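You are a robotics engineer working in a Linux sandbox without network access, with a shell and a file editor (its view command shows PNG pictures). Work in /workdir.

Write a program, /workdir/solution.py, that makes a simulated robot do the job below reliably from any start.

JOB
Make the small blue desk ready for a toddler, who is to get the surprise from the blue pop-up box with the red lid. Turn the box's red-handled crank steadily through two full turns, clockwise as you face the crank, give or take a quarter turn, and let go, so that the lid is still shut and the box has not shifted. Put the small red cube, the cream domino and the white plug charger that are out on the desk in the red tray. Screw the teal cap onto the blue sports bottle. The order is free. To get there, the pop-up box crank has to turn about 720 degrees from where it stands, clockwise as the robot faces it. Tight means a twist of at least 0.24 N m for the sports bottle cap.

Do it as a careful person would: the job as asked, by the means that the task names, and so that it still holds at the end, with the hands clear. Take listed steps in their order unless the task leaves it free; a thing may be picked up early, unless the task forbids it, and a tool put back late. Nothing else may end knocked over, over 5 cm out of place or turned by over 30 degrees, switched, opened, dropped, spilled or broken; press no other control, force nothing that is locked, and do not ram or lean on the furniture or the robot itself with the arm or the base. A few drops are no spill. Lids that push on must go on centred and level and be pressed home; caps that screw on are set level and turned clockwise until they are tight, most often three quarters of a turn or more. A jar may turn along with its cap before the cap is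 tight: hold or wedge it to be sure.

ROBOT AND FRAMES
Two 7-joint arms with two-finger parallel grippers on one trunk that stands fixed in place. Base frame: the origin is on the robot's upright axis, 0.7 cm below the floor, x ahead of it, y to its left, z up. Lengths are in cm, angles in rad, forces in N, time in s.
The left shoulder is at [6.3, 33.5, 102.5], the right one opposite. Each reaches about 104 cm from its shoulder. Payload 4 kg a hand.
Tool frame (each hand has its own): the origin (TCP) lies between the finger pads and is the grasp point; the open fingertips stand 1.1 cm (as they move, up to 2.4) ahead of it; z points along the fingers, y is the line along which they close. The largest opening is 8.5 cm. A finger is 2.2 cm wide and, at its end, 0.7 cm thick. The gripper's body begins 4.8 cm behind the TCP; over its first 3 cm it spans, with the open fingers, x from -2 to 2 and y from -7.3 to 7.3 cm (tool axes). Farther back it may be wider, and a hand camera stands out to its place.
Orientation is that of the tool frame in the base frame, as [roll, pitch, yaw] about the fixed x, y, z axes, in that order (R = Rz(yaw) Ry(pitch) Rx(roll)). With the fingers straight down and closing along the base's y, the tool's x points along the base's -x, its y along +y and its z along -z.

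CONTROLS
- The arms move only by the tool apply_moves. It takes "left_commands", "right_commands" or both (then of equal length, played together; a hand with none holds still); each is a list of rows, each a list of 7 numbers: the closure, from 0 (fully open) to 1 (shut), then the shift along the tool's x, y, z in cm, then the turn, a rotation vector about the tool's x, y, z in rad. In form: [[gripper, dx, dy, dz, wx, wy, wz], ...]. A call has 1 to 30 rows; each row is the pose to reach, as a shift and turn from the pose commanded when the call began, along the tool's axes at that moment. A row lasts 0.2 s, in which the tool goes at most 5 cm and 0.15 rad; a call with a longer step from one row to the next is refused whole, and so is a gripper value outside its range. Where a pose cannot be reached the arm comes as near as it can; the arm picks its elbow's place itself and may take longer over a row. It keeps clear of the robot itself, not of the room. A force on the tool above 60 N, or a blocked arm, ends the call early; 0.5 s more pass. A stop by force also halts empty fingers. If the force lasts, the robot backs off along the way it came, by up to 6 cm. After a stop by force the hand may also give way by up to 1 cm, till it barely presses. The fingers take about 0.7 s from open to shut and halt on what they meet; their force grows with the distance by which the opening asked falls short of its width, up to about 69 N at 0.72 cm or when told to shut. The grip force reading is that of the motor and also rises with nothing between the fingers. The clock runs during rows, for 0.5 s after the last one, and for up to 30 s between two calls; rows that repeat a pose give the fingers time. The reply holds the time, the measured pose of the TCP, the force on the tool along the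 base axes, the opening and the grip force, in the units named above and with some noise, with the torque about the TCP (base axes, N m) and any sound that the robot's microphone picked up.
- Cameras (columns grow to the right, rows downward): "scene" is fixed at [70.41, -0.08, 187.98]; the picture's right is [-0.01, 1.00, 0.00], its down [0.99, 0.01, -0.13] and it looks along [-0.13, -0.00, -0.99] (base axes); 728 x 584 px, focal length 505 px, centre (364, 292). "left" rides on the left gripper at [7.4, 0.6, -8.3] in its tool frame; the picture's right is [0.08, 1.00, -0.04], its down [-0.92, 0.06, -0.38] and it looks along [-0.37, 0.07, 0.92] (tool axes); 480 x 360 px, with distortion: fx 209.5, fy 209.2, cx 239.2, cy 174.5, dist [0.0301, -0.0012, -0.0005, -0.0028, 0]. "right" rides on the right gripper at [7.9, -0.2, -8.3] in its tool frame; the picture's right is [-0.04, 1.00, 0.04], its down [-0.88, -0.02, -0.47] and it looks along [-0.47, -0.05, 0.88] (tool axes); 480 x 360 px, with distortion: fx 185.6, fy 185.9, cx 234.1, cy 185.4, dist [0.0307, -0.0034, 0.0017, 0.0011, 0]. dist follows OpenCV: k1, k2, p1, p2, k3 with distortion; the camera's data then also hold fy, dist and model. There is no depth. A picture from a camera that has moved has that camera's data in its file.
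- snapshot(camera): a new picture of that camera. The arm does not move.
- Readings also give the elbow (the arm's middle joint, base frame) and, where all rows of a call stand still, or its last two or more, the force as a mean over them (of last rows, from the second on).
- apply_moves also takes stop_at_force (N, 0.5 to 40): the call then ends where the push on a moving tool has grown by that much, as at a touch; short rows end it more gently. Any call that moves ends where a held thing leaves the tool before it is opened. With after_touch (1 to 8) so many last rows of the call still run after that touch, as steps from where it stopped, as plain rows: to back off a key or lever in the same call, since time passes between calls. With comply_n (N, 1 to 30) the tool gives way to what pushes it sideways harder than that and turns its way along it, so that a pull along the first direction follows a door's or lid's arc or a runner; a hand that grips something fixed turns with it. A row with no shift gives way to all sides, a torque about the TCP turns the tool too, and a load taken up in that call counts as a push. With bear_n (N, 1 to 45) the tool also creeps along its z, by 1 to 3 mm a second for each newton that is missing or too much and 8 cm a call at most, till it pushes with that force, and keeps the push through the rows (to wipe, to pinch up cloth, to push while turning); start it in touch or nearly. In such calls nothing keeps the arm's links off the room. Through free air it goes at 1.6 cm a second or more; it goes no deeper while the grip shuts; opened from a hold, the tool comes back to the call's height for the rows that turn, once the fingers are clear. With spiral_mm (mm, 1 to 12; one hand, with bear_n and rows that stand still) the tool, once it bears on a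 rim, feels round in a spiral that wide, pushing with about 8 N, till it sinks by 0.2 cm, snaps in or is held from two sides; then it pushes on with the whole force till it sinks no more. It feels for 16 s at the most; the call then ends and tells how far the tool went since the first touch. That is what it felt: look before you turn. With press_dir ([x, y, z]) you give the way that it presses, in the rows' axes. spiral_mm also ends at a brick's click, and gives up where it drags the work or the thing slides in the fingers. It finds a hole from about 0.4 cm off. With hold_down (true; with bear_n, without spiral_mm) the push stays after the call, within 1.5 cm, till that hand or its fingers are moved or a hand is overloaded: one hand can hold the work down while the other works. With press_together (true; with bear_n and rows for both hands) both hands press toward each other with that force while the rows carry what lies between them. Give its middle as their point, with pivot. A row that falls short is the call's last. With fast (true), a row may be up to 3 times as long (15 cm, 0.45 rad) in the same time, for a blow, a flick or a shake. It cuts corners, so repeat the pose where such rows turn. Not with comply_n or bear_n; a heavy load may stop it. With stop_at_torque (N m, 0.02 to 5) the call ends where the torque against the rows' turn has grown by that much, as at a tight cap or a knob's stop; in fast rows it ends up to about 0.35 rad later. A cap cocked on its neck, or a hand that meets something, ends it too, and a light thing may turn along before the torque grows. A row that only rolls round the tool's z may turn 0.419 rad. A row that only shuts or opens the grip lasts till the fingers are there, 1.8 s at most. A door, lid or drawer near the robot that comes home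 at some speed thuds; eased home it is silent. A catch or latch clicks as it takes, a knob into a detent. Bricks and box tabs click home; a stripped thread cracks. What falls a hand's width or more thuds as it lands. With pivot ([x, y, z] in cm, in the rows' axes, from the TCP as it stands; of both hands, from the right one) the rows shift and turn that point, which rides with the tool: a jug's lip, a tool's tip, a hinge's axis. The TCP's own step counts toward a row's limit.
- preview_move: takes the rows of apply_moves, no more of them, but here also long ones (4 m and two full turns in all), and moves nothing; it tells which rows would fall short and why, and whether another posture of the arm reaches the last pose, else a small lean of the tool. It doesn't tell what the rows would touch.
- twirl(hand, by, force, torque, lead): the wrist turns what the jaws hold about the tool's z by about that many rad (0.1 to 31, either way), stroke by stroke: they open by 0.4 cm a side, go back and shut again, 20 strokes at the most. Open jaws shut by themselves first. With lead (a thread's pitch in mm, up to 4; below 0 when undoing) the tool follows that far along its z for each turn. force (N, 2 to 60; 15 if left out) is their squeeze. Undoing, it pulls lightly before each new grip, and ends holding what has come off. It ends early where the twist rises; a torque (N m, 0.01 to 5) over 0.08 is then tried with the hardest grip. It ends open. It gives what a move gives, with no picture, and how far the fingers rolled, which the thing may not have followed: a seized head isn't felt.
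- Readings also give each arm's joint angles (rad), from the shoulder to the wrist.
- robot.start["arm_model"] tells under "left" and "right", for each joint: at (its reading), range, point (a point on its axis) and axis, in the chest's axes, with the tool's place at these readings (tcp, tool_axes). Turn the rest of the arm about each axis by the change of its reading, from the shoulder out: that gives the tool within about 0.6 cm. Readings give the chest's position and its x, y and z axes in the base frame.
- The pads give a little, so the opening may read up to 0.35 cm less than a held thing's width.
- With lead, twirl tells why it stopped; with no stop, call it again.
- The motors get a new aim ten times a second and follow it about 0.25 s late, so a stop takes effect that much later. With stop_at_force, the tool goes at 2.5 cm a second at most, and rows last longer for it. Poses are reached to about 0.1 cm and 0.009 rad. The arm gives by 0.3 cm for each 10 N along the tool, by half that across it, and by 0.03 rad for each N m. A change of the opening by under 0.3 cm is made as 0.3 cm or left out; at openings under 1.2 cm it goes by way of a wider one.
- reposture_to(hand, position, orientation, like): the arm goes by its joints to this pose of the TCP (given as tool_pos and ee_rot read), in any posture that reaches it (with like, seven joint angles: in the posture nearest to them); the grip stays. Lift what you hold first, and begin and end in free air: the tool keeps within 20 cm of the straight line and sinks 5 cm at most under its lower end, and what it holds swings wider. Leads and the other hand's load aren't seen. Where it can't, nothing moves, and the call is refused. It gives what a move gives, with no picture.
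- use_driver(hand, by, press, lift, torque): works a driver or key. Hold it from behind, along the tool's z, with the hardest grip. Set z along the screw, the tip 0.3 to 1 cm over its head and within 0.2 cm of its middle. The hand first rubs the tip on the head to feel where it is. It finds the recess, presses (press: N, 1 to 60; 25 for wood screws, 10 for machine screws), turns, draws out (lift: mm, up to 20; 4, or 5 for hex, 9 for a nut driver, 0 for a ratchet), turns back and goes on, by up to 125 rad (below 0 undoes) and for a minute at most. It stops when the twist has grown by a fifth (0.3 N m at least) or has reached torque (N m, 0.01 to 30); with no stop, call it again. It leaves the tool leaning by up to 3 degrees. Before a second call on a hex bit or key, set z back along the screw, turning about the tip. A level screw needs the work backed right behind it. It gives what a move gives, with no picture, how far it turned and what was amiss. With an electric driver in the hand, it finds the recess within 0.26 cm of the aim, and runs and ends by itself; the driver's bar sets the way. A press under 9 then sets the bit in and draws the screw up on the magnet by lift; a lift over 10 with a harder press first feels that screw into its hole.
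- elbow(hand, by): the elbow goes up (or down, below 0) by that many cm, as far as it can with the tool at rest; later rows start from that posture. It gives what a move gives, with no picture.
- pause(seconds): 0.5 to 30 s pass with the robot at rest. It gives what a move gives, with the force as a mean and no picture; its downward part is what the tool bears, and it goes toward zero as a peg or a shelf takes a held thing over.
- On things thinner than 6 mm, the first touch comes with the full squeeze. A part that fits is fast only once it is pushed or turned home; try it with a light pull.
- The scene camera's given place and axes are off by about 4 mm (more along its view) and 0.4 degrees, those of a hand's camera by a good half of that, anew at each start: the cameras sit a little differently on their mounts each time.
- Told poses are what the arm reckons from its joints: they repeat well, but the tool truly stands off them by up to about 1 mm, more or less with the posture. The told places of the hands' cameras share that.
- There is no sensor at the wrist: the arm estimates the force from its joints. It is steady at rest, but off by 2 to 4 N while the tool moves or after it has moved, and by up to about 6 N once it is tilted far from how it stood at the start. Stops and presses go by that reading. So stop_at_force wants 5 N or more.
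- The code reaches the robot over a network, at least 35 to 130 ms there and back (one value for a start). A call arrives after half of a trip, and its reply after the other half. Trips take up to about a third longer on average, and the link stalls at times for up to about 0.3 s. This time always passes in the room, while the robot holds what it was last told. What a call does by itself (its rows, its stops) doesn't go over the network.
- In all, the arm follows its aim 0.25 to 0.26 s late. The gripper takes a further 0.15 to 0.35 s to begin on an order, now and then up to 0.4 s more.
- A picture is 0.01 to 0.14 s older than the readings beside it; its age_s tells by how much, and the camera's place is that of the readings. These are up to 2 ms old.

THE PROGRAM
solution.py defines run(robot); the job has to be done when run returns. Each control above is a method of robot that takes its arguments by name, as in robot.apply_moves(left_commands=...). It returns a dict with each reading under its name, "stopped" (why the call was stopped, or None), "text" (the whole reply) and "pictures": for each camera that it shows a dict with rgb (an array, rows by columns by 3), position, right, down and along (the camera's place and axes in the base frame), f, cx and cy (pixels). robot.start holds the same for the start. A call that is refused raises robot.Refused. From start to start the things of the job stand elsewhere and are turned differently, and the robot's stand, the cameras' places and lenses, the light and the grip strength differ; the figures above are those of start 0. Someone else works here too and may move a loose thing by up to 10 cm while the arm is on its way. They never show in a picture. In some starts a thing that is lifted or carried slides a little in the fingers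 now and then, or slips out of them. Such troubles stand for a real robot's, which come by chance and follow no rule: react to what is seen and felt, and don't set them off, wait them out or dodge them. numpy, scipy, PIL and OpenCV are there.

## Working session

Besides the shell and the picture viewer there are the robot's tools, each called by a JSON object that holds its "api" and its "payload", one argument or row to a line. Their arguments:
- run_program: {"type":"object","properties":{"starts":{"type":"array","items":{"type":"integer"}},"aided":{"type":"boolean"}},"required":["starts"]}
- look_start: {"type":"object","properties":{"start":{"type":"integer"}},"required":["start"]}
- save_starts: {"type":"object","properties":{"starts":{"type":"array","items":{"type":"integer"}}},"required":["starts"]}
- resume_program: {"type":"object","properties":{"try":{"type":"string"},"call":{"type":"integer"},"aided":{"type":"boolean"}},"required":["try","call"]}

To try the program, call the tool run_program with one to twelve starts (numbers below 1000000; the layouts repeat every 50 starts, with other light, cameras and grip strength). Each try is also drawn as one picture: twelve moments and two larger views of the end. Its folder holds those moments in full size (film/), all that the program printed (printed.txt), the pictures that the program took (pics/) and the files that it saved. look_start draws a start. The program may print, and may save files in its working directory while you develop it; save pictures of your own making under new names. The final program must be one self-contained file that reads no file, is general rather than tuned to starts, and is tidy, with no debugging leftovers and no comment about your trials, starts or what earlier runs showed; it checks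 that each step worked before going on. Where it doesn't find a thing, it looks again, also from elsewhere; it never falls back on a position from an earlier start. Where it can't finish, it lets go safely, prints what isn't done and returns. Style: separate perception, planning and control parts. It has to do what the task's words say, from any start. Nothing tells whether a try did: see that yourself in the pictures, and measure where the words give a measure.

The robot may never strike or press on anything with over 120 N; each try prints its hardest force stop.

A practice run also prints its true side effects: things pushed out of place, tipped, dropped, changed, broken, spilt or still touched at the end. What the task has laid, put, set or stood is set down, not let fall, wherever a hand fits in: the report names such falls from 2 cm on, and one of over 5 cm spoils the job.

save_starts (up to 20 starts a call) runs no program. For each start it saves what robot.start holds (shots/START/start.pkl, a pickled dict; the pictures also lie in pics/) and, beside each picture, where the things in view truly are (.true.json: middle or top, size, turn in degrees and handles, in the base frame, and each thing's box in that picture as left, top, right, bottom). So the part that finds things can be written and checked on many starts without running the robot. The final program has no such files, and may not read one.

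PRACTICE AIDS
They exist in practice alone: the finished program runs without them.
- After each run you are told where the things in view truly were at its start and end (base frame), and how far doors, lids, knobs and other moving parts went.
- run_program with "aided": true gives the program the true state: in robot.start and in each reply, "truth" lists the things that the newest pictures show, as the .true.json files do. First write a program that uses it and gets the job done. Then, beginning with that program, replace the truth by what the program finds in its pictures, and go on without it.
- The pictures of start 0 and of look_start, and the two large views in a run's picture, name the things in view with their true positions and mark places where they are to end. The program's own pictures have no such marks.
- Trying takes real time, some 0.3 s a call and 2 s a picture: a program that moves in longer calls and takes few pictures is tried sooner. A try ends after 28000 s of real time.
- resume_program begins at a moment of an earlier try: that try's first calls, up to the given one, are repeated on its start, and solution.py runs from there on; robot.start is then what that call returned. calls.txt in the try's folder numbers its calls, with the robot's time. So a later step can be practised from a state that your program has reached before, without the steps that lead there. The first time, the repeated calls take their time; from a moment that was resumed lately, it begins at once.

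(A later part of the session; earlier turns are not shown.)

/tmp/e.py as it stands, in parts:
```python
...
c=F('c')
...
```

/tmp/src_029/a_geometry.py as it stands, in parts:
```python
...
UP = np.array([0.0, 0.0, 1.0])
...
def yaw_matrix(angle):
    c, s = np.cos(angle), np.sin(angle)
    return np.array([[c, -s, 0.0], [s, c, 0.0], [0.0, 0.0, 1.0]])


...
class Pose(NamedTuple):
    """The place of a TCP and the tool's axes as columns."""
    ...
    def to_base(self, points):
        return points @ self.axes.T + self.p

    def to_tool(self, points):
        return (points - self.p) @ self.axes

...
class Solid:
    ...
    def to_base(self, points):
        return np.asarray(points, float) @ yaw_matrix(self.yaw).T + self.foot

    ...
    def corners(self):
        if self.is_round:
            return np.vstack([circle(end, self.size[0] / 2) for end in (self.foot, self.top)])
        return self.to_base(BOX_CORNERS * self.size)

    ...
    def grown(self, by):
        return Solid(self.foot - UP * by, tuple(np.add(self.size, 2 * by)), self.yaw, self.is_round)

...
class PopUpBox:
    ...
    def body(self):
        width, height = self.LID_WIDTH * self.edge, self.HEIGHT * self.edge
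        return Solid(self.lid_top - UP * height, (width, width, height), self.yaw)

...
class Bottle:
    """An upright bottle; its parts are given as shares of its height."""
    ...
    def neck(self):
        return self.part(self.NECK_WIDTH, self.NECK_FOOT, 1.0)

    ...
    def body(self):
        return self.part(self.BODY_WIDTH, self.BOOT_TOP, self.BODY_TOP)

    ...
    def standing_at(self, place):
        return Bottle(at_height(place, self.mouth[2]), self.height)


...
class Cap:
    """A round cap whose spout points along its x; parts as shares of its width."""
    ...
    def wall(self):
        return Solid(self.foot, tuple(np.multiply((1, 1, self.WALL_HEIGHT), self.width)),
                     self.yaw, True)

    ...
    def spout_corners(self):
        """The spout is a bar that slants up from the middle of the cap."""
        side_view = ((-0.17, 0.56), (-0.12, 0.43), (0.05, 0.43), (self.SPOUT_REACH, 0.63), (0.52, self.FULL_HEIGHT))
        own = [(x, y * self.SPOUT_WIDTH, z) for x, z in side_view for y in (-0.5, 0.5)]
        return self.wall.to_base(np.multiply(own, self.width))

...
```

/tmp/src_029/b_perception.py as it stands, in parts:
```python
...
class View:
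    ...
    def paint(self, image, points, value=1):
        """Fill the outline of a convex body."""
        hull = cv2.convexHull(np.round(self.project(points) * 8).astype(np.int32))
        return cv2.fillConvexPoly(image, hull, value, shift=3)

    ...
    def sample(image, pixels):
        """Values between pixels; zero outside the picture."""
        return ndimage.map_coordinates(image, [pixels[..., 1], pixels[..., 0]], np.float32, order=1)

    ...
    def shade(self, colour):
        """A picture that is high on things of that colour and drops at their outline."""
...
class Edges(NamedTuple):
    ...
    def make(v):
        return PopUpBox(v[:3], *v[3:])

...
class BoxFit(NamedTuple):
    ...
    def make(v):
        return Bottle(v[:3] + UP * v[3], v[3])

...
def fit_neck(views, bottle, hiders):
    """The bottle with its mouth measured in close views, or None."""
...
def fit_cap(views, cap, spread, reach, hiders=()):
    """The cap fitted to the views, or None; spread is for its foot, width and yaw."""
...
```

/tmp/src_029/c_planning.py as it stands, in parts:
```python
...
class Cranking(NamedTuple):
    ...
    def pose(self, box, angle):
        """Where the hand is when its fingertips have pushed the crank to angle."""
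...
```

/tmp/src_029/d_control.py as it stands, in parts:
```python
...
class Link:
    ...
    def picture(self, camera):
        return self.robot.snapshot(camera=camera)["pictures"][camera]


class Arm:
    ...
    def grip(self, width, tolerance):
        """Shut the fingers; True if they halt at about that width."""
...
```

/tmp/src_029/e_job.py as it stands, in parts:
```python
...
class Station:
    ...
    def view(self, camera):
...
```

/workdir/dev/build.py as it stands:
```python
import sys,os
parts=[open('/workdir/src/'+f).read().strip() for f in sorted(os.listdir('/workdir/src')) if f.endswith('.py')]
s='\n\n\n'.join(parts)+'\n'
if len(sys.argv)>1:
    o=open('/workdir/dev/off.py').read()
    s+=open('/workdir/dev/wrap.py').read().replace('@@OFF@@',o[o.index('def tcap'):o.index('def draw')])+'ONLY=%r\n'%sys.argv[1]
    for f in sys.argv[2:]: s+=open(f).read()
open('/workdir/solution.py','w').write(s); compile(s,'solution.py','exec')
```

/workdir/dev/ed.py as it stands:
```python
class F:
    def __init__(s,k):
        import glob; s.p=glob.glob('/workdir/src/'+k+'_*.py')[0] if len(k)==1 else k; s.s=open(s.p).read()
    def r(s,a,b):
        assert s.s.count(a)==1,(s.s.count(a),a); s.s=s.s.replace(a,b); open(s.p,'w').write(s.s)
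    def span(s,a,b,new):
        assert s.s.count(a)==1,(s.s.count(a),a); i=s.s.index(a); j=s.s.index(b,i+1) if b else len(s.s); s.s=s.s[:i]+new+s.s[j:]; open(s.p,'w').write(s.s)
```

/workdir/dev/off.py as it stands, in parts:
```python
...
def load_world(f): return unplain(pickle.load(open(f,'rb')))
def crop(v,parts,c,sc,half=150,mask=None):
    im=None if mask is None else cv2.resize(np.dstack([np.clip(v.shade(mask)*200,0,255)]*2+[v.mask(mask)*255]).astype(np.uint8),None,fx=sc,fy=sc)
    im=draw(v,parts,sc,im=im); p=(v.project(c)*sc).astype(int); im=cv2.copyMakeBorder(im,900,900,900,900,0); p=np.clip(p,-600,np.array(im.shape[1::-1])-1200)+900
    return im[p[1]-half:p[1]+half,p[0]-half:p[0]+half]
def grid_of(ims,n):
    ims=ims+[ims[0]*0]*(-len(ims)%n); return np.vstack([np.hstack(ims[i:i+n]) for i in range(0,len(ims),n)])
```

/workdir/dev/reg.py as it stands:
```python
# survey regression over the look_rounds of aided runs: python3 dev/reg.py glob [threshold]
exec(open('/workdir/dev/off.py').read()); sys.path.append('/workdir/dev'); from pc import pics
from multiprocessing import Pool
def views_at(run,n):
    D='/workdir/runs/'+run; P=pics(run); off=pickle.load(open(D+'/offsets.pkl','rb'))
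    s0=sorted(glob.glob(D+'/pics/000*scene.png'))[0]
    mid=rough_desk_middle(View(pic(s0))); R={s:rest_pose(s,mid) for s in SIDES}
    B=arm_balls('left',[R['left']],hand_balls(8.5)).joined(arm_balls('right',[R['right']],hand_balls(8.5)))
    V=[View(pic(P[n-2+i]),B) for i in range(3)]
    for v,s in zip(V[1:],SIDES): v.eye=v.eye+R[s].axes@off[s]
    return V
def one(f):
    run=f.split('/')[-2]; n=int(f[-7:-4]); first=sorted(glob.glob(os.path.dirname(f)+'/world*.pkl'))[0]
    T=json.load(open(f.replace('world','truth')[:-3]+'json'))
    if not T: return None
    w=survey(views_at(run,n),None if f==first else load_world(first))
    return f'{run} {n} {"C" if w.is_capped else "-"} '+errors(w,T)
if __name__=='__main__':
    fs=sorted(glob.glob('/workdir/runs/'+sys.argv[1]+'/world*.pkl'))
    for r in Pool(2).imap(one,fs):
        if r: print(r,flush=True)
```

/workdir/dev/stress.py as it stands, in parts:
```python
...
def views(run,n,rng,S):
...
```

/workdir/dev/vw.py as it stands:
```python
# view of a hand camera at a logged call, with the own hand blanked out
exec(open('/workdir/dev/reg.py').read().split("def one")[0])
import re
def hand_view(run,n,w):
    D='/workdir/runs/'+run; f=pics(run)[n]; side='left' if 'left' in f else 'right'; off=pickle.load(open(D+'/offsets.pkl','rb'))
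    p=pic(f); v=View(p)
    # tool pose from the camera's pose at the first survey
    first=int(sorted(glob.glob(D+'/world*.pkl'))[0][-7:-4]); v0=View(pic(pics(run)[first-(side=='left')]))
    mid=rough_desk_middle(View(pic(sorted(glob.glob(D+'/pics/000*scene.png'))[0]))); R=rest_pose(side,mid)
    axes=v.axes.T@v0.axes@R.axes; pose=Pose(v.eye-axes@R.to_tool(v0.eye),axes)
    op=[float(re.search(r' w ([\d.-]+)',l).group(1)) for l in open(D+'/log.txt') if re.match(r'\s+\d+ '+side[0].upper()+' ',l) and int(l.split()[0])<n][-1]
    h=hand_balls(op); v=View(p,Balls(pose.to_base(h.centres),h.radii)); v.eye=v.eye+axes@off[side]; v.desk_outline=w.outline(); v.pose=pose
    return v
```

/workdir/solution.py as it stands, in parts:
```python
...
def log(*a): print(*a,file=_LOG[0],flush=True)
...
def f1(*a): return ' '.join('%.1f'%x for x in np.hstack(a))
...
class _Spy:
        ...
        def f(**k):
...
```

View /workdir/v/b2.png

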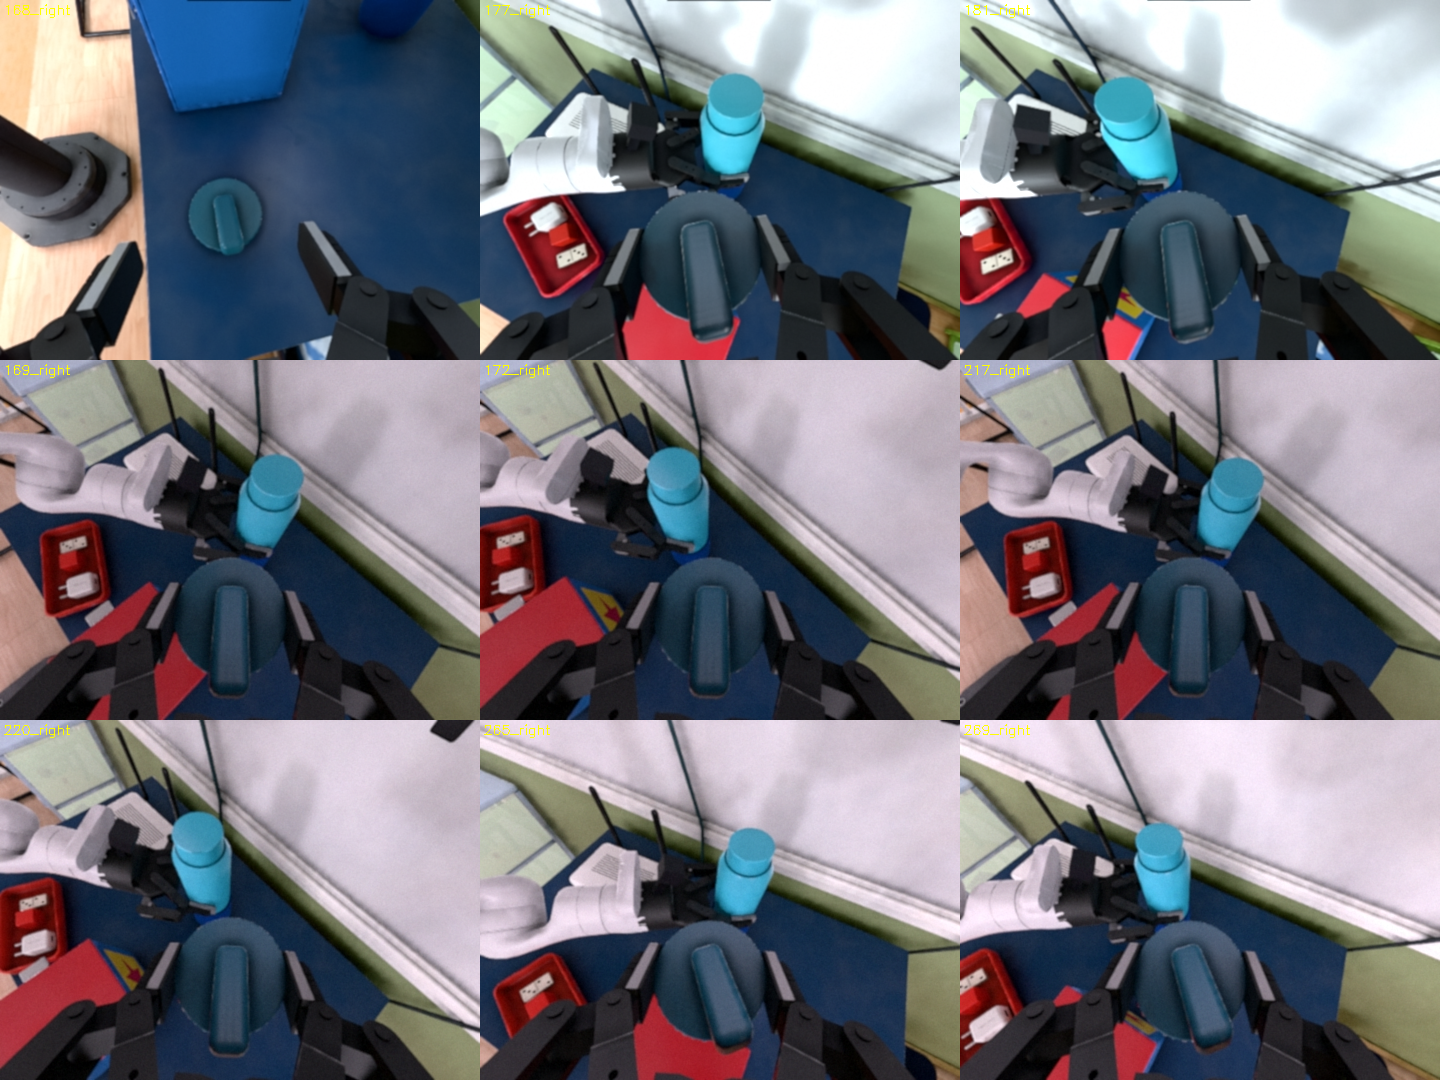

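```bash
cd /workdir && cat > dev/capfit.py <<'E'
# held-cap and neck fits over all logged _aim_cap views
exec(open('/workdir/dev/vw.py').read())
def cases():
    for run in sorted(os.listdir('runs')):
        if run[:3]<'023' or run[:3] in('024','026') or not os.path.exists(f'runs/{run}/offsets.pkl'): continue
        L=open(f'runs/{run}/log.txt').read().split('\n'); pick=None; aims=[]
        for l in L:
            if 'view<_pick_cap' in l: pick=int(l.split()[0])
            if 'grip<_pick_cap' in l: gp=np.array(re.search(r'\[(.*?)\]',l).group(1).split(','),float)
            if 'view<_aim_cap' in l and pick:
                aims.append(int(l.split()[0]))
                if len(aims)==2: yield run,pick,gp,aims; aims=[]
def setup(c):
    run,pick,gp,aims=c
    w=load_world([f for f in sorted(glob.glob(f'runs/{run}/world*.pkl')) if int(f[-7:-4])<pick][-1])
    v=hand_view(run,pick,w); cap=fit_cap([v],w.cap,(0.7,0.7,0.05,0.1,0.1),0.9,[]); grip=Pose(gp,v.pose.axes)
    out=[]
    if cap is None: return w,v,None,out
    for n in aims:
        a=hand_view(run,n,w); out.append((a,Cap(a.pose.to_base(grip.to_tool(cap.foot)*(1,0,1)),cap.width,cap.yaw+a.pose.azimuth-grip.azimuth)))
    return w,v,cap,out
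_fo=fit_outline; SUP=[]
def fit_outline(*a,**k):
    r=_fo(*a,**k); SUP.append(r); return r
def one(c):
    SUP.clear(); w,v,cap,out=setup(c); s=f'{c[0]} {c[3]} desk {SUP[0][1]:.2f} '+' '.join('%.2f'%x for x in SUP[0][0][:4]); ims=[]
    for a,e in out:
        fit_cap([a],e,(0.4,0.4,0.1,0.02,0.1),0.6); val,sup,_=SUP[-1]; f=Cap(val[:3],*val[3:])
        s+=' | %.2f '%sup+' '.join('%5.2f'%x for x in yaw_matrix(-a.pose.azimuth)@(f.foot-e.foot))
        ims.append(crop(a,[f.wall.corners(),f.spout_corners()],e.wall.middle,1.3,120))
    return s,ims[-1:]
if __name__=='__main__':
    R=Pool(2).map(one,list(cases()))
    for s,_ in R: print(s)
    cv2.imwrite('v/capfit.png',grid_of([i for _,ims in R for i in ims][-int(sys.argv[1]):],6))
E
python3 dev/capfit.py 18
```

```text
023_start100 [190, 193] desk 0.89 56.95 -22.07 76.54 6.92 | 0.37  0.24 -0.01 -0.00 | 0.50  0.22  0.03 -0.24
023_start101 [109, 112] desk 0.89 59.25 -0.66 66.92 6.10 | 0.67  0.15 -0.07 -0.21 | 0.47  0.17 -0.14 -0.01
023_start102 [136, 139] desk 0.87 53.48 -43.00 75.46 6.37 | 0.71  0.07 -0.00 -0.10 | 0.78  0.28 -0.03 -0.14
023_start103 [126, 129] desk 0.86 50.61 -20.70 68.47 6.03 | 0.56  0.26 -0.00 -0.26 | 0.72  0.25 -0.01 -0.31
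023_start104 [123, 126] desk 0.83 49.10 -43.71 77.13 7.07 | 0.69  0.19  0.05 -0.20 | 0.70  0.20  0.08 -0.20
023_start105 [106, 109] desk 0.86 55.01 -7.18 68.88 6.23 | 0.72  0.25  0.05 -0.28 | 0.50  0.25 -0.02 -0.17
023_start107 [137, 140] desk 0.87 59.11 -31.65 67.71 6.10 | 0.69  0.28  0.05 -0.24 | 0.76  0.31  0.02 -0.29
023_start108 [125, 128] desk 0.77 55.57 -40.85 76.62 7.01 | 0.62  0.14  0.04 -0.20 | 0.70  0.11  0.02 -0.33
025_start0 [107, 110] desk 0.86 56.94 -22.04 76.63 6.84 | 0.40  0.18  0.05  0.04 | 0.45  0.19  0.09 -0.20
025_start106 [141, 144] desk 0.76 62.82 -5.65 66.99 5.99 | 0.67  0.06  0.02 -0.16 | 0.48  0.09 -0.03 -0.08
025_start109 [124, 127] desk 0.84 57.81 -29.53 75.31 6.55 | 0.67  0.28 -0.01 -0.27 | 0.70  0.28 -0.00 -0.27
025_start113 [266, 269] desk 0.89 57.94 -51.62 77.63 6.97 | 0.55 -0.24 -0.07 -0.01 | 0.68 -0.71  0.06  0.23
025_start114 [211, 214] desk 0.94 52.58 -45.57 67.65 5.93 | 0.60  0.19 -0.00 -0.17 | 0.67  0.24 -0.05 -0.22
025_start115 [301, 304] desk 0.88 59.98 -45.79 74.58 6.75 | 0.54  0.15  0.04 -0.02 | 0.71  0.13  0.11 -0.23
025_start116 [130, 133] desk 0.95 57.30 -28.35 67.30 5.73 | 0.34  0.34  0.10 -0.22 | 0.23  0.03  0.06 -0.03
025_start119 [106, 109] desk 0.85 61.59 -2.80 65.96 6.01 | 0.61  0.26 -0.07 -0.22 | 0.52  0.28 -0.08 -0.09
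027_start102 [163, 166] desk 0.91 53.64 -42.93 75.45 6.33 | 0.74  0.06 -0.00 -0.00 | 0.75  0.07 -0.05 -0.03
027_start103 [272, 275] desk 0.89 51.32 -20.44 68.49 6.04 | 0.62  0.32 -0.08 -0.22 | 0.61  0.36 -0.03  0.07
027_start106 [130, 133] desk 0.83 62.80 -5.61 67.00 5.98 | 0.66  0.16 -0.02 -0.18 | 0.57  0.18 -0.04 -0.14
027_start108 [167, 170] desk 0.89 55.57 -40.84 76.64 6.97 | 0.64  0.26  0.07 -0.09 | 0.65  0.18  0.05 -0.22
027_start113 [140, 143] desk 0.89 57.92 -51.64 77.63 6.98 | 0.63 -0.51 -0.10  0.05 | 0.75 -0.50  0.06  0.03
027_start114 [153, 156] desk 0.95 52.61 -45.56 67.66 5.91 | 0.69 -0.38  0.02 -0.08 | 0.80 -0.33 -0.03 -0.14
027_start114 [168, 171] desk 0.95 52.61 -45.56 67.66 5.91 | 0.68 -0.50  0.00 -0.03 | 0.69 -0.45 -0.01 -0.07
027_start114 [223, 226] desk 0.92 52.58 -46.47 67.66 5.91 | 0.61  0.16 -0.00 -0.20 | 0.69  0.21 -0.02 -0.24
027_start115 [412, 415] desk 0.79 60.36 -46.40 74.61 6.74 | 0.50  0.39  0.01 -0.13 | 0.50  0.47 -0.00 -0.05
028_start110 [133, 137] desk 0.87 57.09 -18.39 67.51 5.75 | 0.75  0.18 -0.08 -0.18 | 0.81  0.18 -0.08 -0.18
028_start111 [160, 163] desk 0.84 58.44 -43.56 75.29 6.83 | 0.67  0.02  0.02 -0.19 | 0.69  0.01  0.06 -0.25
028_start112 [111, 114] desk 1.00 55.49 -13.91 66.62 5.93 | 0.60  0.10 -0.03 -0.13 | 0.59  0.11 -0.03 -0.16
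028_start114 [155, 158] desk 0.91 52.60 -45.56 67.67 5.90 | 0.59  0.08  0.04 -0.20 | 0.68  0.17 -0.02 -0.26
028_start115 [170, 173] desk 0.92 59.97 -45.77 74.56 6.73 | 0.66 -0.43  0.03 -0.02 | 0.62 -0.39  0.08 -0.02
028_start117 [129, 132] desk 0.84 63.66 -27.06 67.51 6.09 | 0.71  0.19 -0.01 -0.24 | 0.77  0.23 -0.05 -0.32
028_start118 [156, 159] desk 0.83 47.26 -54.12 75.74 6.68 | 0.77  0.05 -0.01 -0.23 | 0.77  0.13 -0.05 -0.23
028_start150 [128, 131] desk 0.86 56.89 -22.11 76.38 6.96 | 0.46  0.22  0.01 -0.12 | 0.58  0.21  0.00 -0.27
028_start166 [138, 141] desk 0.98 57.25 -28.18 67.30 5.73 | 0.55  0.21 -0.03 -0.14 | 0.65  0.24 -0.08 -0.17
029_start118 [130, 133] desk 0.88 47.27 -54.09 75.77 6.68 | 0.77  0.19 -0.01 -0.25 | 0.77  0.25 -0.05 -0.28
029_start151 [131, 134] desk 0.88 59.11 -0.32 66.91 6.16 | 0.75  0.05 -0.05 -0.13 | 0.41 -0.15 -0.18 -0.12
029_start20 [149, 152] desk 0.87 57.64 -39.44 68.22 6.18 | 0.51  0.21  0.03 -0.27 | 0.29  0.16 -0.00 -0.24
029_start20 [226, 229] desk 0.88 57.66 -38.33 68.23 6.17 | 0.40  0.14 -0.11  0.02 | 0.21  0.01  0.26 -0.02
029_start21 [142, 145] desk 0.84 58.79 -37.23 69.77 6.27 | 0.51  0.17  0.02 -0.31 | 0.43  0.24 -0.02 -0.28
029_start21 [186, 189] desk 0.83 58.88 -37.27 69.75 6.26 | 0.53  0.26  0.02 -0.28 | 0.38  0.32 -0.02 -0.21
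029_start21 [230, 234] desk 0.88 58.89 -37.31 69.75 6.26 | 0.40  0.19 -0.04 -0.12 | 0.32  0.31 -0.01 -0.10
029_start22 [161, 164] desk 0.87 56.29 -48.12 69.50 6.18 | 0.41  0.14  0.03 -0.26 | 0.56  0.06  0.06 -0.26
029_start23 [154, 157] desk 0.84 59.45 -22.83 68.02 6.15 | 0.43  0.08  0.09 -0.09 | 0.55  0.14  0.03 -0.18
029_start24 [130, 133] desk 0.87 53.73 -12.82 66.37 5.80 | 0.70  0.27 -0.07 -0.22 | 0.46  0.28 -0.08 -0.15
029_start25 [122, 125] desk 0.84 30.28 -49.81 76.08 6.63 | 0.91  0.09  0.07 -0.21 | 0.85  0.08  0.07 -0.22
029_start26 [165, 168] desk 0.89 59.59 -35.27 65.54 5.71 | 0.65  0.12  0.05 -0.10 | 0.75  0.18  0.05 -0.16
029_start27 [136, 139] desk 0.99 55.63 -36.16 69.58 5.89 | 0.61  0.04  0.05 -0.15 | 0.68  0.10  0.02 -0.21
```

View /workdir/v/capfit.png

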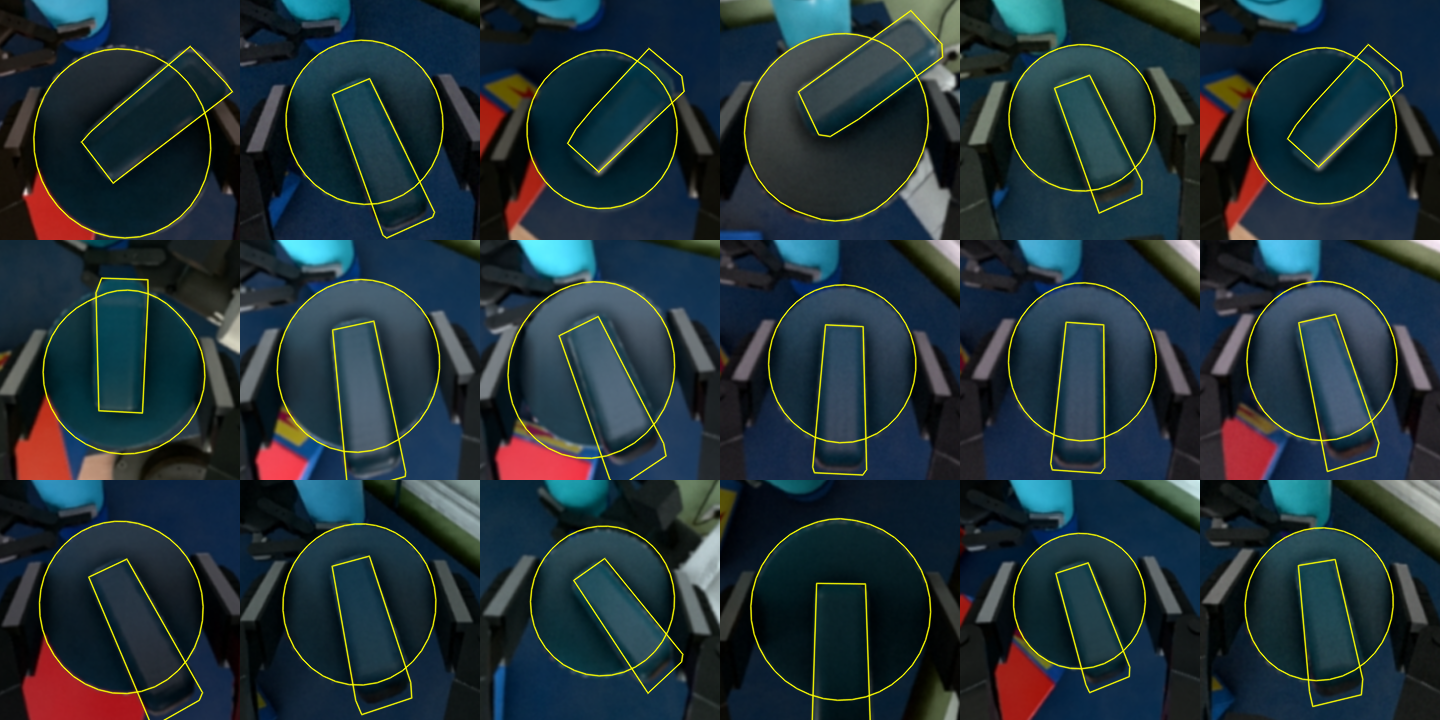

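```bash
cd /workdir && python3 - <<'E'
exec(open('/workdir/dev/ed.py').read()); e=F('b')
e.r('''def find_edges(view, shade, points, pixels, reach, hiders, others):
    """Search across the outline of a convex body for where the shade drops."""
''','''def steepness(view, colour, lines):
    """How steeply a colour fades along lines that lie side by side; with no colour, how steeply anything changes."""
    def slope(image):
        return ndimage.gaussian_filter1d(view.sample(image, lines), 2.5, axis=1, order=1, mode="nearest") * 4

    if colour is not None:
        return -slope(view.shade(colour))
    slopes = [slope(channel) for channel in cv2.split(np.log(view.rgb + 15))]
    return np.linalg.norm(ndimage.gaussian_filter1d(slopes, 2, axis=1), axis=0)


def find_edges(view, colour, points, pixels, reach, hiders, others):
    """Search across the outline of a convex body for its edge in the picture."""
''')
e.r('''    drop = -ndimage.gaussian_filter1d(view.sample(shade, lines), 2.5, axis=1, order=1, mode="nearest") * 4
    drop *= ndimage.minimum_filter1d(view.sample(view.clear, lines), 17, axis=1) > 0.99
''','''    drop = steepness(view, colour, lines)
    drop *= ndimage.minimum_filter1d(view.sample(view.clear, lines), 17, axis=1) > 0.99
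''')
e.r("find_edges(view, view.shade(colour), points","find_edges(view, colour, points")
e.r('''def fit_cap(views, cap, spread, reach, hiders=()):''','''def fit_cap(views, cap, spread, reach, hiders=(), colour="teal"):''')
e.r('''fit_outline(views, "teal", lambda v: [make(v).wall''','''fit_outline(views, colour, lambda v: [make(v).wall''')
E
sed -i 's/(0.4,0.4,0.1,0.02,0.1),0.6)/(0.4,0.4,0.1,0.02,0.1),0.6,colour=None)/' dev/capfit.py; python3 dev/capfit.py 18 | cut -d' ' -f1,2,10-
```

```text
023_start100 [190, | 0.87  0.33 -0.00 -0.29 | 0.66  0.33  0.03 -0.27
023_start101 [109, | 0.81  0.23 -0.04 -0.26 | 0.84  0.23 -0.03 -0.27
023_start102 [136, | 0.85  0.06 -0.02 -0.16 | 0.80  0.29 -0.03 -0.15
023_start103 [126, | 0.90  0.37 -0.03 -0.37 | 0.89  0.35 -0.03 -0.37
023_start104 [123, | 0.68  0.09  0.05 -0.43 | 0.67  0.12  0.17 -0.32
023_start105 [106, | 0.91  0.27  0.05 -0.31 | 0.79  0.27  0.03 -0.29
023_start107 [137, | 0.84  0.38  0.00 -0.33 | 0.82  0.39  0.02 -0.32
023_start108 [125, | 0.86  0.15 -0.01 -0.31 | 0.81  0.15 -0.00 -0.32
025_start0 [107, | 0.79  0.15  0.12 -0.15 | 0.81  0.13  0.06 -0.08
025_start106 [141, | 0.83  0.04 -0.04 -0.29 | 0.82  0.11  0.00 -0.20
025_start109 [124, | 0.78  0.32 -0.04 -0.33 | 0.83  0.34 -0.01 -0.33
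025_start113 [266, | 0.86 -0.19  0.03 -0.11 | 0.74 -0.61 -0.02  0.26
025_start114 [211, | 0.76  0.31 -0.04 -0.29 | 0.70  0.28  0.03 -0.26
025_start115 [301, | 0.80  0.16  0.07 -0.25 | 0.83  0.18  0.05 -0.25
025_start116 [130, | 0.78  0.28 -0.03 -0.24 | 0.74  0.30 -0.02 -0.28
025_start119 [106, | 0.79  0.18 -0.00 -0.20 | 0.88  0.30  0.01 -0.31
027_start102 [163, | 0.83  0.09 -0.05 -0.05 | 0.79  0.09 -0.05 -0.05
027_start103 [272, | 0.86  0.24  0.05 -0.29 | 0.87  0.38  0.01 -0.34
027_start106 [130, | 0.83  0.21 -0.09 -0.26 | 0.79  0.14  0.03 -0.32
027_start108 [167, | 0.89  0.24  0.07 -0.24 | 0.82  0.29  0.04 -0.18
027_start113 [140, | 0.88 -0.47  0.03  0.02 | 0.82 -0.43  0.00  0.05
027_start114 [153, | 0.84 -0.27 -0.01 -0.15 | 0.93 -0.29  0.01 -0.12
027_start114 [168, | 0.88 -0.40 -0.04 -0.08 | 0.86 -0.39  0.00 -0.06
027_start114 [223, | 0.74  0.26 -0.03 -0.28 | 0.71  0.26  0.00 -0.29
027_start115 [412, | 0.84  0.50 -0.00 -0.24 | 0.75  0.50 -0.02 -0.22
028_start110 [133, | 0.88  0.24 -0.11 -0.21 | 0.92  0.25 -0.08 -0.21
028_start111 [160, | 0.80  0.07  0.02 -0.28 | 0.81  0.06  0.00 -0.30
028_start112 [111, | 0.74  0.21  0.00 -0.23 | 0.75  0.19  0.01 -0.22
028_start114 [155, | 0.75  0.24  0.02 -0.28 | 0.73  0.23  0.01 -0.29
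028_start115 [170, | 0.90 -0.31  0.04  0.08 | 0.90 -0.32  0.03  0.09
028_start117 [129, | 0.82  0.28 -0.07 -0.30 | 0.78  0.30 -0.05 -0.29
028_start118 [156, | 0.78  0.11 -0.09 -0.34 | 0.83  0.13 -0.08 -0.32
028_start150 [128, | 0.88  0.19  0.06 -0.21 | 0.82  0.18  0.01 -0.09
028_start166 [138, | 0.80  0.33 -0.06 -0.27 | 0.80  0.32 -0.08 -0.28
029_start118 [130, | 0.79  0.26 -0.08 -0.35 | 0.83  0.25 -0.08 -0.35
029_start151 [131, | 0.84 -0.09 -0.04 -0.50 | 0.85 -0.11 -0.02 -0.49
029_start20 [149, | 0.87  0.35  0.03 -0.37 | 0.92  0.35  0.03 -0.38
029_start20 [226, | 0.74  0.33  0.05 -0.35 | 0.73  0.34  0.06 -0.36
029_start21 [142, | 0.88  0.29 -0.03 -0.38 | 0.86  0.30 -0.05 -0.39
029_start21 [186, | 0.85  0.37 -0.04 -0.35 | 0.91  0.37 -0.04 -0.39
029_start21 [230, | 0.75  0.32  0.01 -0.34 | 0.68  0.21  0.03 -0.23
029_start22 [161, | 0.76  0.15  0.03 -0.26 | 0.82  0.17  0.04 -0.27
029_start23 [154, | 0.74  0.10  0.10 -0.15 | 0.72  0.18  0.05 -0.21
029_start24 [130, | 0.90  0.33  0.05 -0.39 | 0.80  0.32  0.04 -0.36
029_start25 [122, | 0.93  0.06  0.06 -0.28 | 0.93  0.07  0.04 -0.28
029_start26 [165, | 0.81  0.25  0.02 -0.19 | 0.81  0.24  0.03 -0.19
029_start27 [136, | 0.78  0.03  0.10 -0.13 | 0.78  0.14  0.00 -0.23
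```

View /workdir/v/capfit.png

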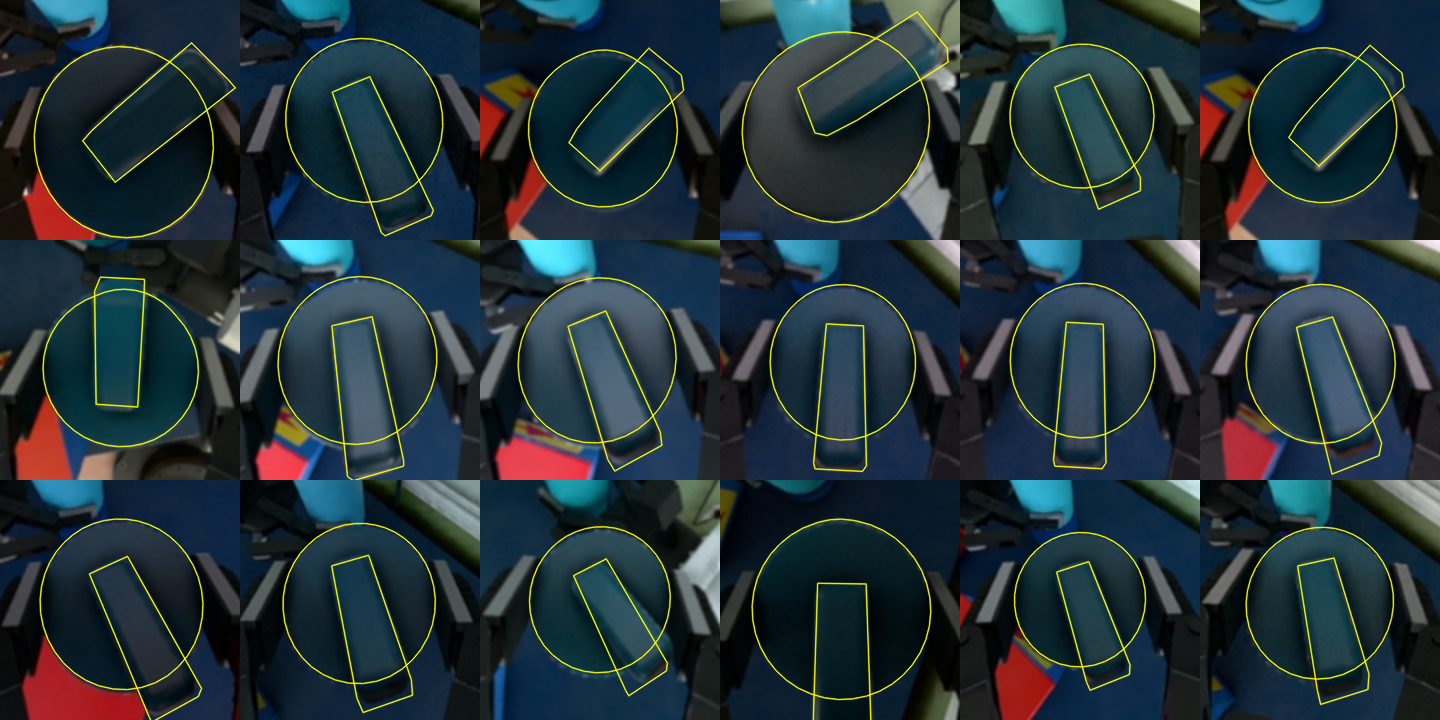

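```bash
cd /workdir && cat > /tmp/b3.py <<'E'
exec(open('/workdir/dev/capfit.py').read().split("def one(c)")[0])
def one(c):
    SUP.clear(); w,v,cap,out=setup(c); s=f'{c[0]} {c[3]} '; V=[]
    for a,e in out:
        f=fit_cap([a],e,(0.4,0.4,0.1,0.05,0.1),0.6,colour=None)
        for part in (f.wall,f.spout): a.paint(a.clear,part.grown(.2).corners(),0)
        V.append(a)
    s+=' '.join('%5.2f'%x for x in yaw_matrix(-a.pose.azimuth)@(f.foot-e.foot))+' w %.2f'%(f.width-e.width)
    hp=[np.array(re.search(r'\[(.*?)\]',l).group(1).split(','),float) for l in open(f'runs/{c[0]}/log.txt') if 'grip<_holding_bottle' in l and int(l.split()[0])<c[3][0]][-1]
    b=w.bottle.standing_at(hp); fit_neck(V,b,[]); val,sup,_=SUP[-1]; n=Bottle(val[:3],val[3])
    return s+' neck %.2f '%sup+f1(n.mouth-b.mouth),[crop(a,[n.neck.corners(),n.body.corners()],n.neck.foot-UP*3,1.5,120) for a in V]
R=Pool(2).map(one,list(cases()))
for s,_ in R: print(s)
cv2.imwrite('v/capfit.png',grid_of([i for _,ims in R for i in ims][-24:],6))
E
python3 /tmp/b3.py
```

```text
023_start100 [190, 193]  0.28  0.06 -0.19 w -0.10 neck 1.00 -0.1 -0.3 -0.6
023_start101 [109, 112]  0.20 -0.03 -0.15 w -0.09 neck 0.88 0.0 -0.4 -0.2
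023_start102 [136, 139]  0.29 -0.03 -0.08 w -0.04 neck 0.87 -0.2 0.1 -0.3
023_start103 [126, 129]  0.31 -0.03 -0.20 w -0.12 neck 0.84 -0.4 -0.2 0.5
023_start104 [123, 126]  0.14  0.15 -0.21 w -0.10 neck 0.89 -0.2 -0.1 0.1
023_start105 [106, 109]  0.26  0.02 -0.16 w -0.09 neck 0.88 -0.3 -0.2 -0.2
023_start107 [137, 140]  0.35  0.02 -0.18 w -0.10 neck 0.86 -0.1 0.1 -0.1
023_start108 [125, 128]  0.15  0.01 -0.19 w -0.10 neck 0.88 -0.5 0.2 0.5
025_start0 [107, 110]  0.11  0.06 -0.06 w -0.03 neck 0.99 -0.5 0.1 0.5
025_start106 [141, 144]  0.10 -0.02 -0.12 w -0.07 neck 0.95 0.0 0.1 -0.0
025_start109 [124, 127]  0.31 -0.01 -0.19 w -0.10 neck 0.95 -0.2 -0.1 0.4
025_start113 [266, 269] -0.61 -0.03  0.16 w 0.08 neck 0.87 -0.2 0.1 0.1
025_start114 [211, 214]  0.24  0.03 -0.15 w -0.09 neck 0.87 -0.0 0.2 -0.2
025_start115 [301, 304]  0.17  0.06 -0.15 w -0.08 neck 0.91 0.1 -0.2 -0.2
025_start116 [130, 133]  0.26 -0.02 -0.15 w -0.09 neck 0.88 0.1 -0.3 0.3
025_start119 [106, 109]  0.28  0.02 -0.17 w -0.10 neck 0.79 -0.1 -0.3 0.2
027_start102 [163, 166]  0.09 -0.05 -0.03 w -0.02 neck 0.84 -0.1 0.1 0.1
027_start103 [272, 275]  0.33  0.01 -0.19 w -0.11 neck 0.90 -0.2 0.1 0.4
027_start106 [130, 133]  0.16  0.04 -0.18 w -0.11 neck 0.95 0.1 0.2 0.0
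027_start108 [167, 170]  0.27  0.05 -0.11 w -0.06 neck 0.89 -0.4 0.1 0.2
027_start113 [140, 143] -0.42 -0.00  0.03 w 0.02 neck 0.83 -0.4 0.1 0.3
027_start114 [153, 156] -0.31  0.01 -0.07 w -0.04 neck 0.83 0.0 0.2 -0.2
027_start114 [168, 171] -0.40 -0.00 -0.03 w -0.02 neck 0.82 0.1 0.3 -0.2
027_start114 [223, 226]  0.21 -0.00 -0.16 w -0.10 neck 0.88 -0.0 0.1 0.0
027_start115 [412, 415]  0.42 -0.01 -0.21 w -0.11 neck 0.89 -0.1 0.2 0.1
028_start110 [133, 137]  0.22 -0.08 -0.12 w -0.07 neck 0.79 0.0 -0.1 0.6
028_start111 [160, 163]  0.06  0.00 -0.17 w -0.09 neck 0.86 -0.2 0.2 -0.0
028_start112 [111, 114]  0.14  0.01 -0.13 w -0.07 neck 0.88 0.2 -0.3 -0.1
028_start114 [155, 158]  0.18  0.01 -0.16 w -0.10 neck 0.87 -0.1 0.2 0.2
028_start115 [170, 173] -0.32  0.03  0.06 w 0.03 neck 0.84 0.0 -0.1 -0.1
028_start117 [129, 132]  0.27 -0.06 -0.16 w -0.09 neck 0.82 -0.0 -0.1 0.8
028_start118 [156, 159]  0.15 -0.08 -0.19 w -0.10 neck 0.92 -0.0 -0.1 -0.3
028_start150 [128, 131]  0.16  0.01 -0.07 w -0.04 neck 0.97 -0.4 -0.2 0.2
028_start166 [138, 141]  0.28 -0.08 -0.15 w -0.09 neck 0.88 0.0 0.1 -0.0
029_start118 [130, 133]  0.27 -0.09 -0.20 w -0.11 neck 0.91 -0.1 -0.1 -0.5
029_start151 [131, 134] -0.05 -0.04 -0.27 w -0.16 neck 0.93 -0.1 0.0 -0.0
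029_start20 [149, 152]  0.32  0.04 -0.21 w -0.12 neck 0.84 -0.2 0.1 -0.1
029_start20 [226, 229]  0.29  0.07 -0.21 w -0.12 neck 0.90 -0.1 0.2 -0.6
029_start21 [142, 145]  0.26 -0.04 -0.22 w -0.13 neck 0.85 -0.3 0.4 0.1
029_start21 [186, 189]  0.32 -0.02 -0.21 w -0.13 neck 0.88 0.1 0.3 -0.8
029_start21 [230, 234]  0.17  0.04 -0.13 w -0.08 neck 0.91 0.0 0.3 -0.6
029_start22 [161, 164]  0.14  0.05 -0.16 w -0.09 neck 0.90 -0.0 0.1 0.3
029_start23 [154, 157]  0.15  0.05 -0.12 w -0.07 neck 0.94 -0.2 -0.0 0.1
029_start24 [130, 133]  0.28  0.05 -0.20 w -0.12 neck 0.81 -0.0 -0.2 -0.3
029_start25 [122, 125]  0.10  0.04 -0.16 w -0.08 neck 0.94 -0.1 -0.2 0.0
029_start26 [165, 168]  0.22  0.03 -0.10 w -0.06 neck 0.83 0.2 -0.1 0.1
029_start27 [136, 139]  0.10 -0.00 -0.13 w -0.08 neck 0.92 0.2 0.1 -0.1
```

View /workdir/v/capfit.png

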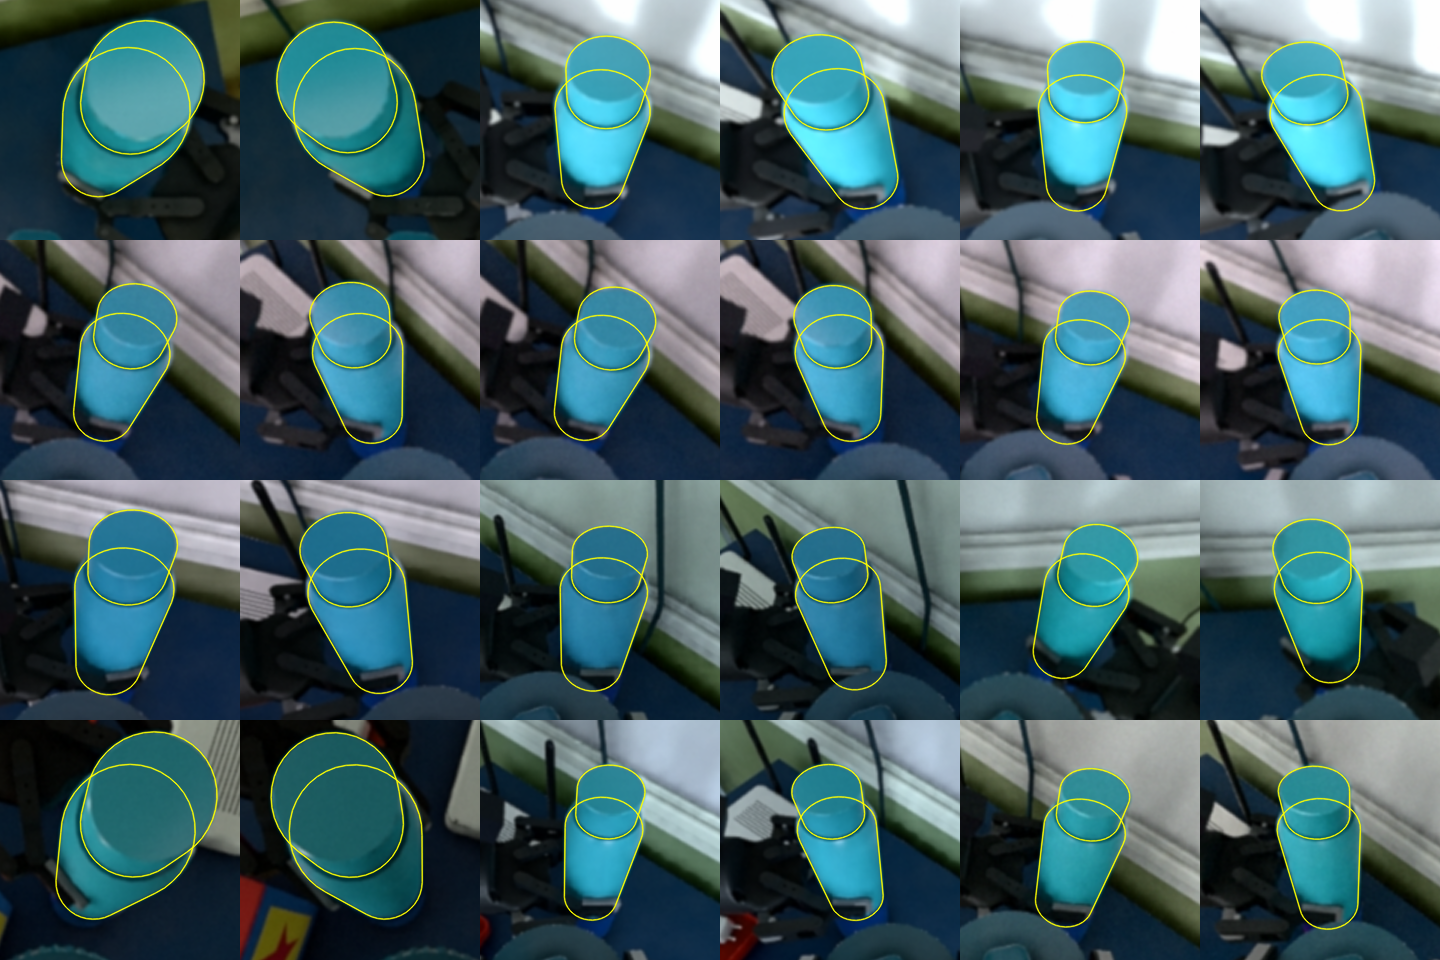

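```bash
cd /workdir && python3 - <<'E'
exec(open('/workdir/dev/ed.py').read()); e=F('b')
e.r('''def spout_direction(views, cap):''','''def fit_held_cap(view, cap):
    """The cap in the fingers, or None; from so near a sheen may hide its colour, so any edge counts."""
    return fit_cap([view], cap, (0.4, 0.4, 0.1, 0.08, 0.1), 0.6, colour=None)


def spout_direction(views, cap):''')
e=F('e')
e.r("fit_cap(views[-1:], expected, (0.4, 0.4, 0.1, 0.02, 0.1), 0.6)","fit_held_cap(views[-1], expected)")
E
python3 dev/build.py c
```

```text
(no output)
```

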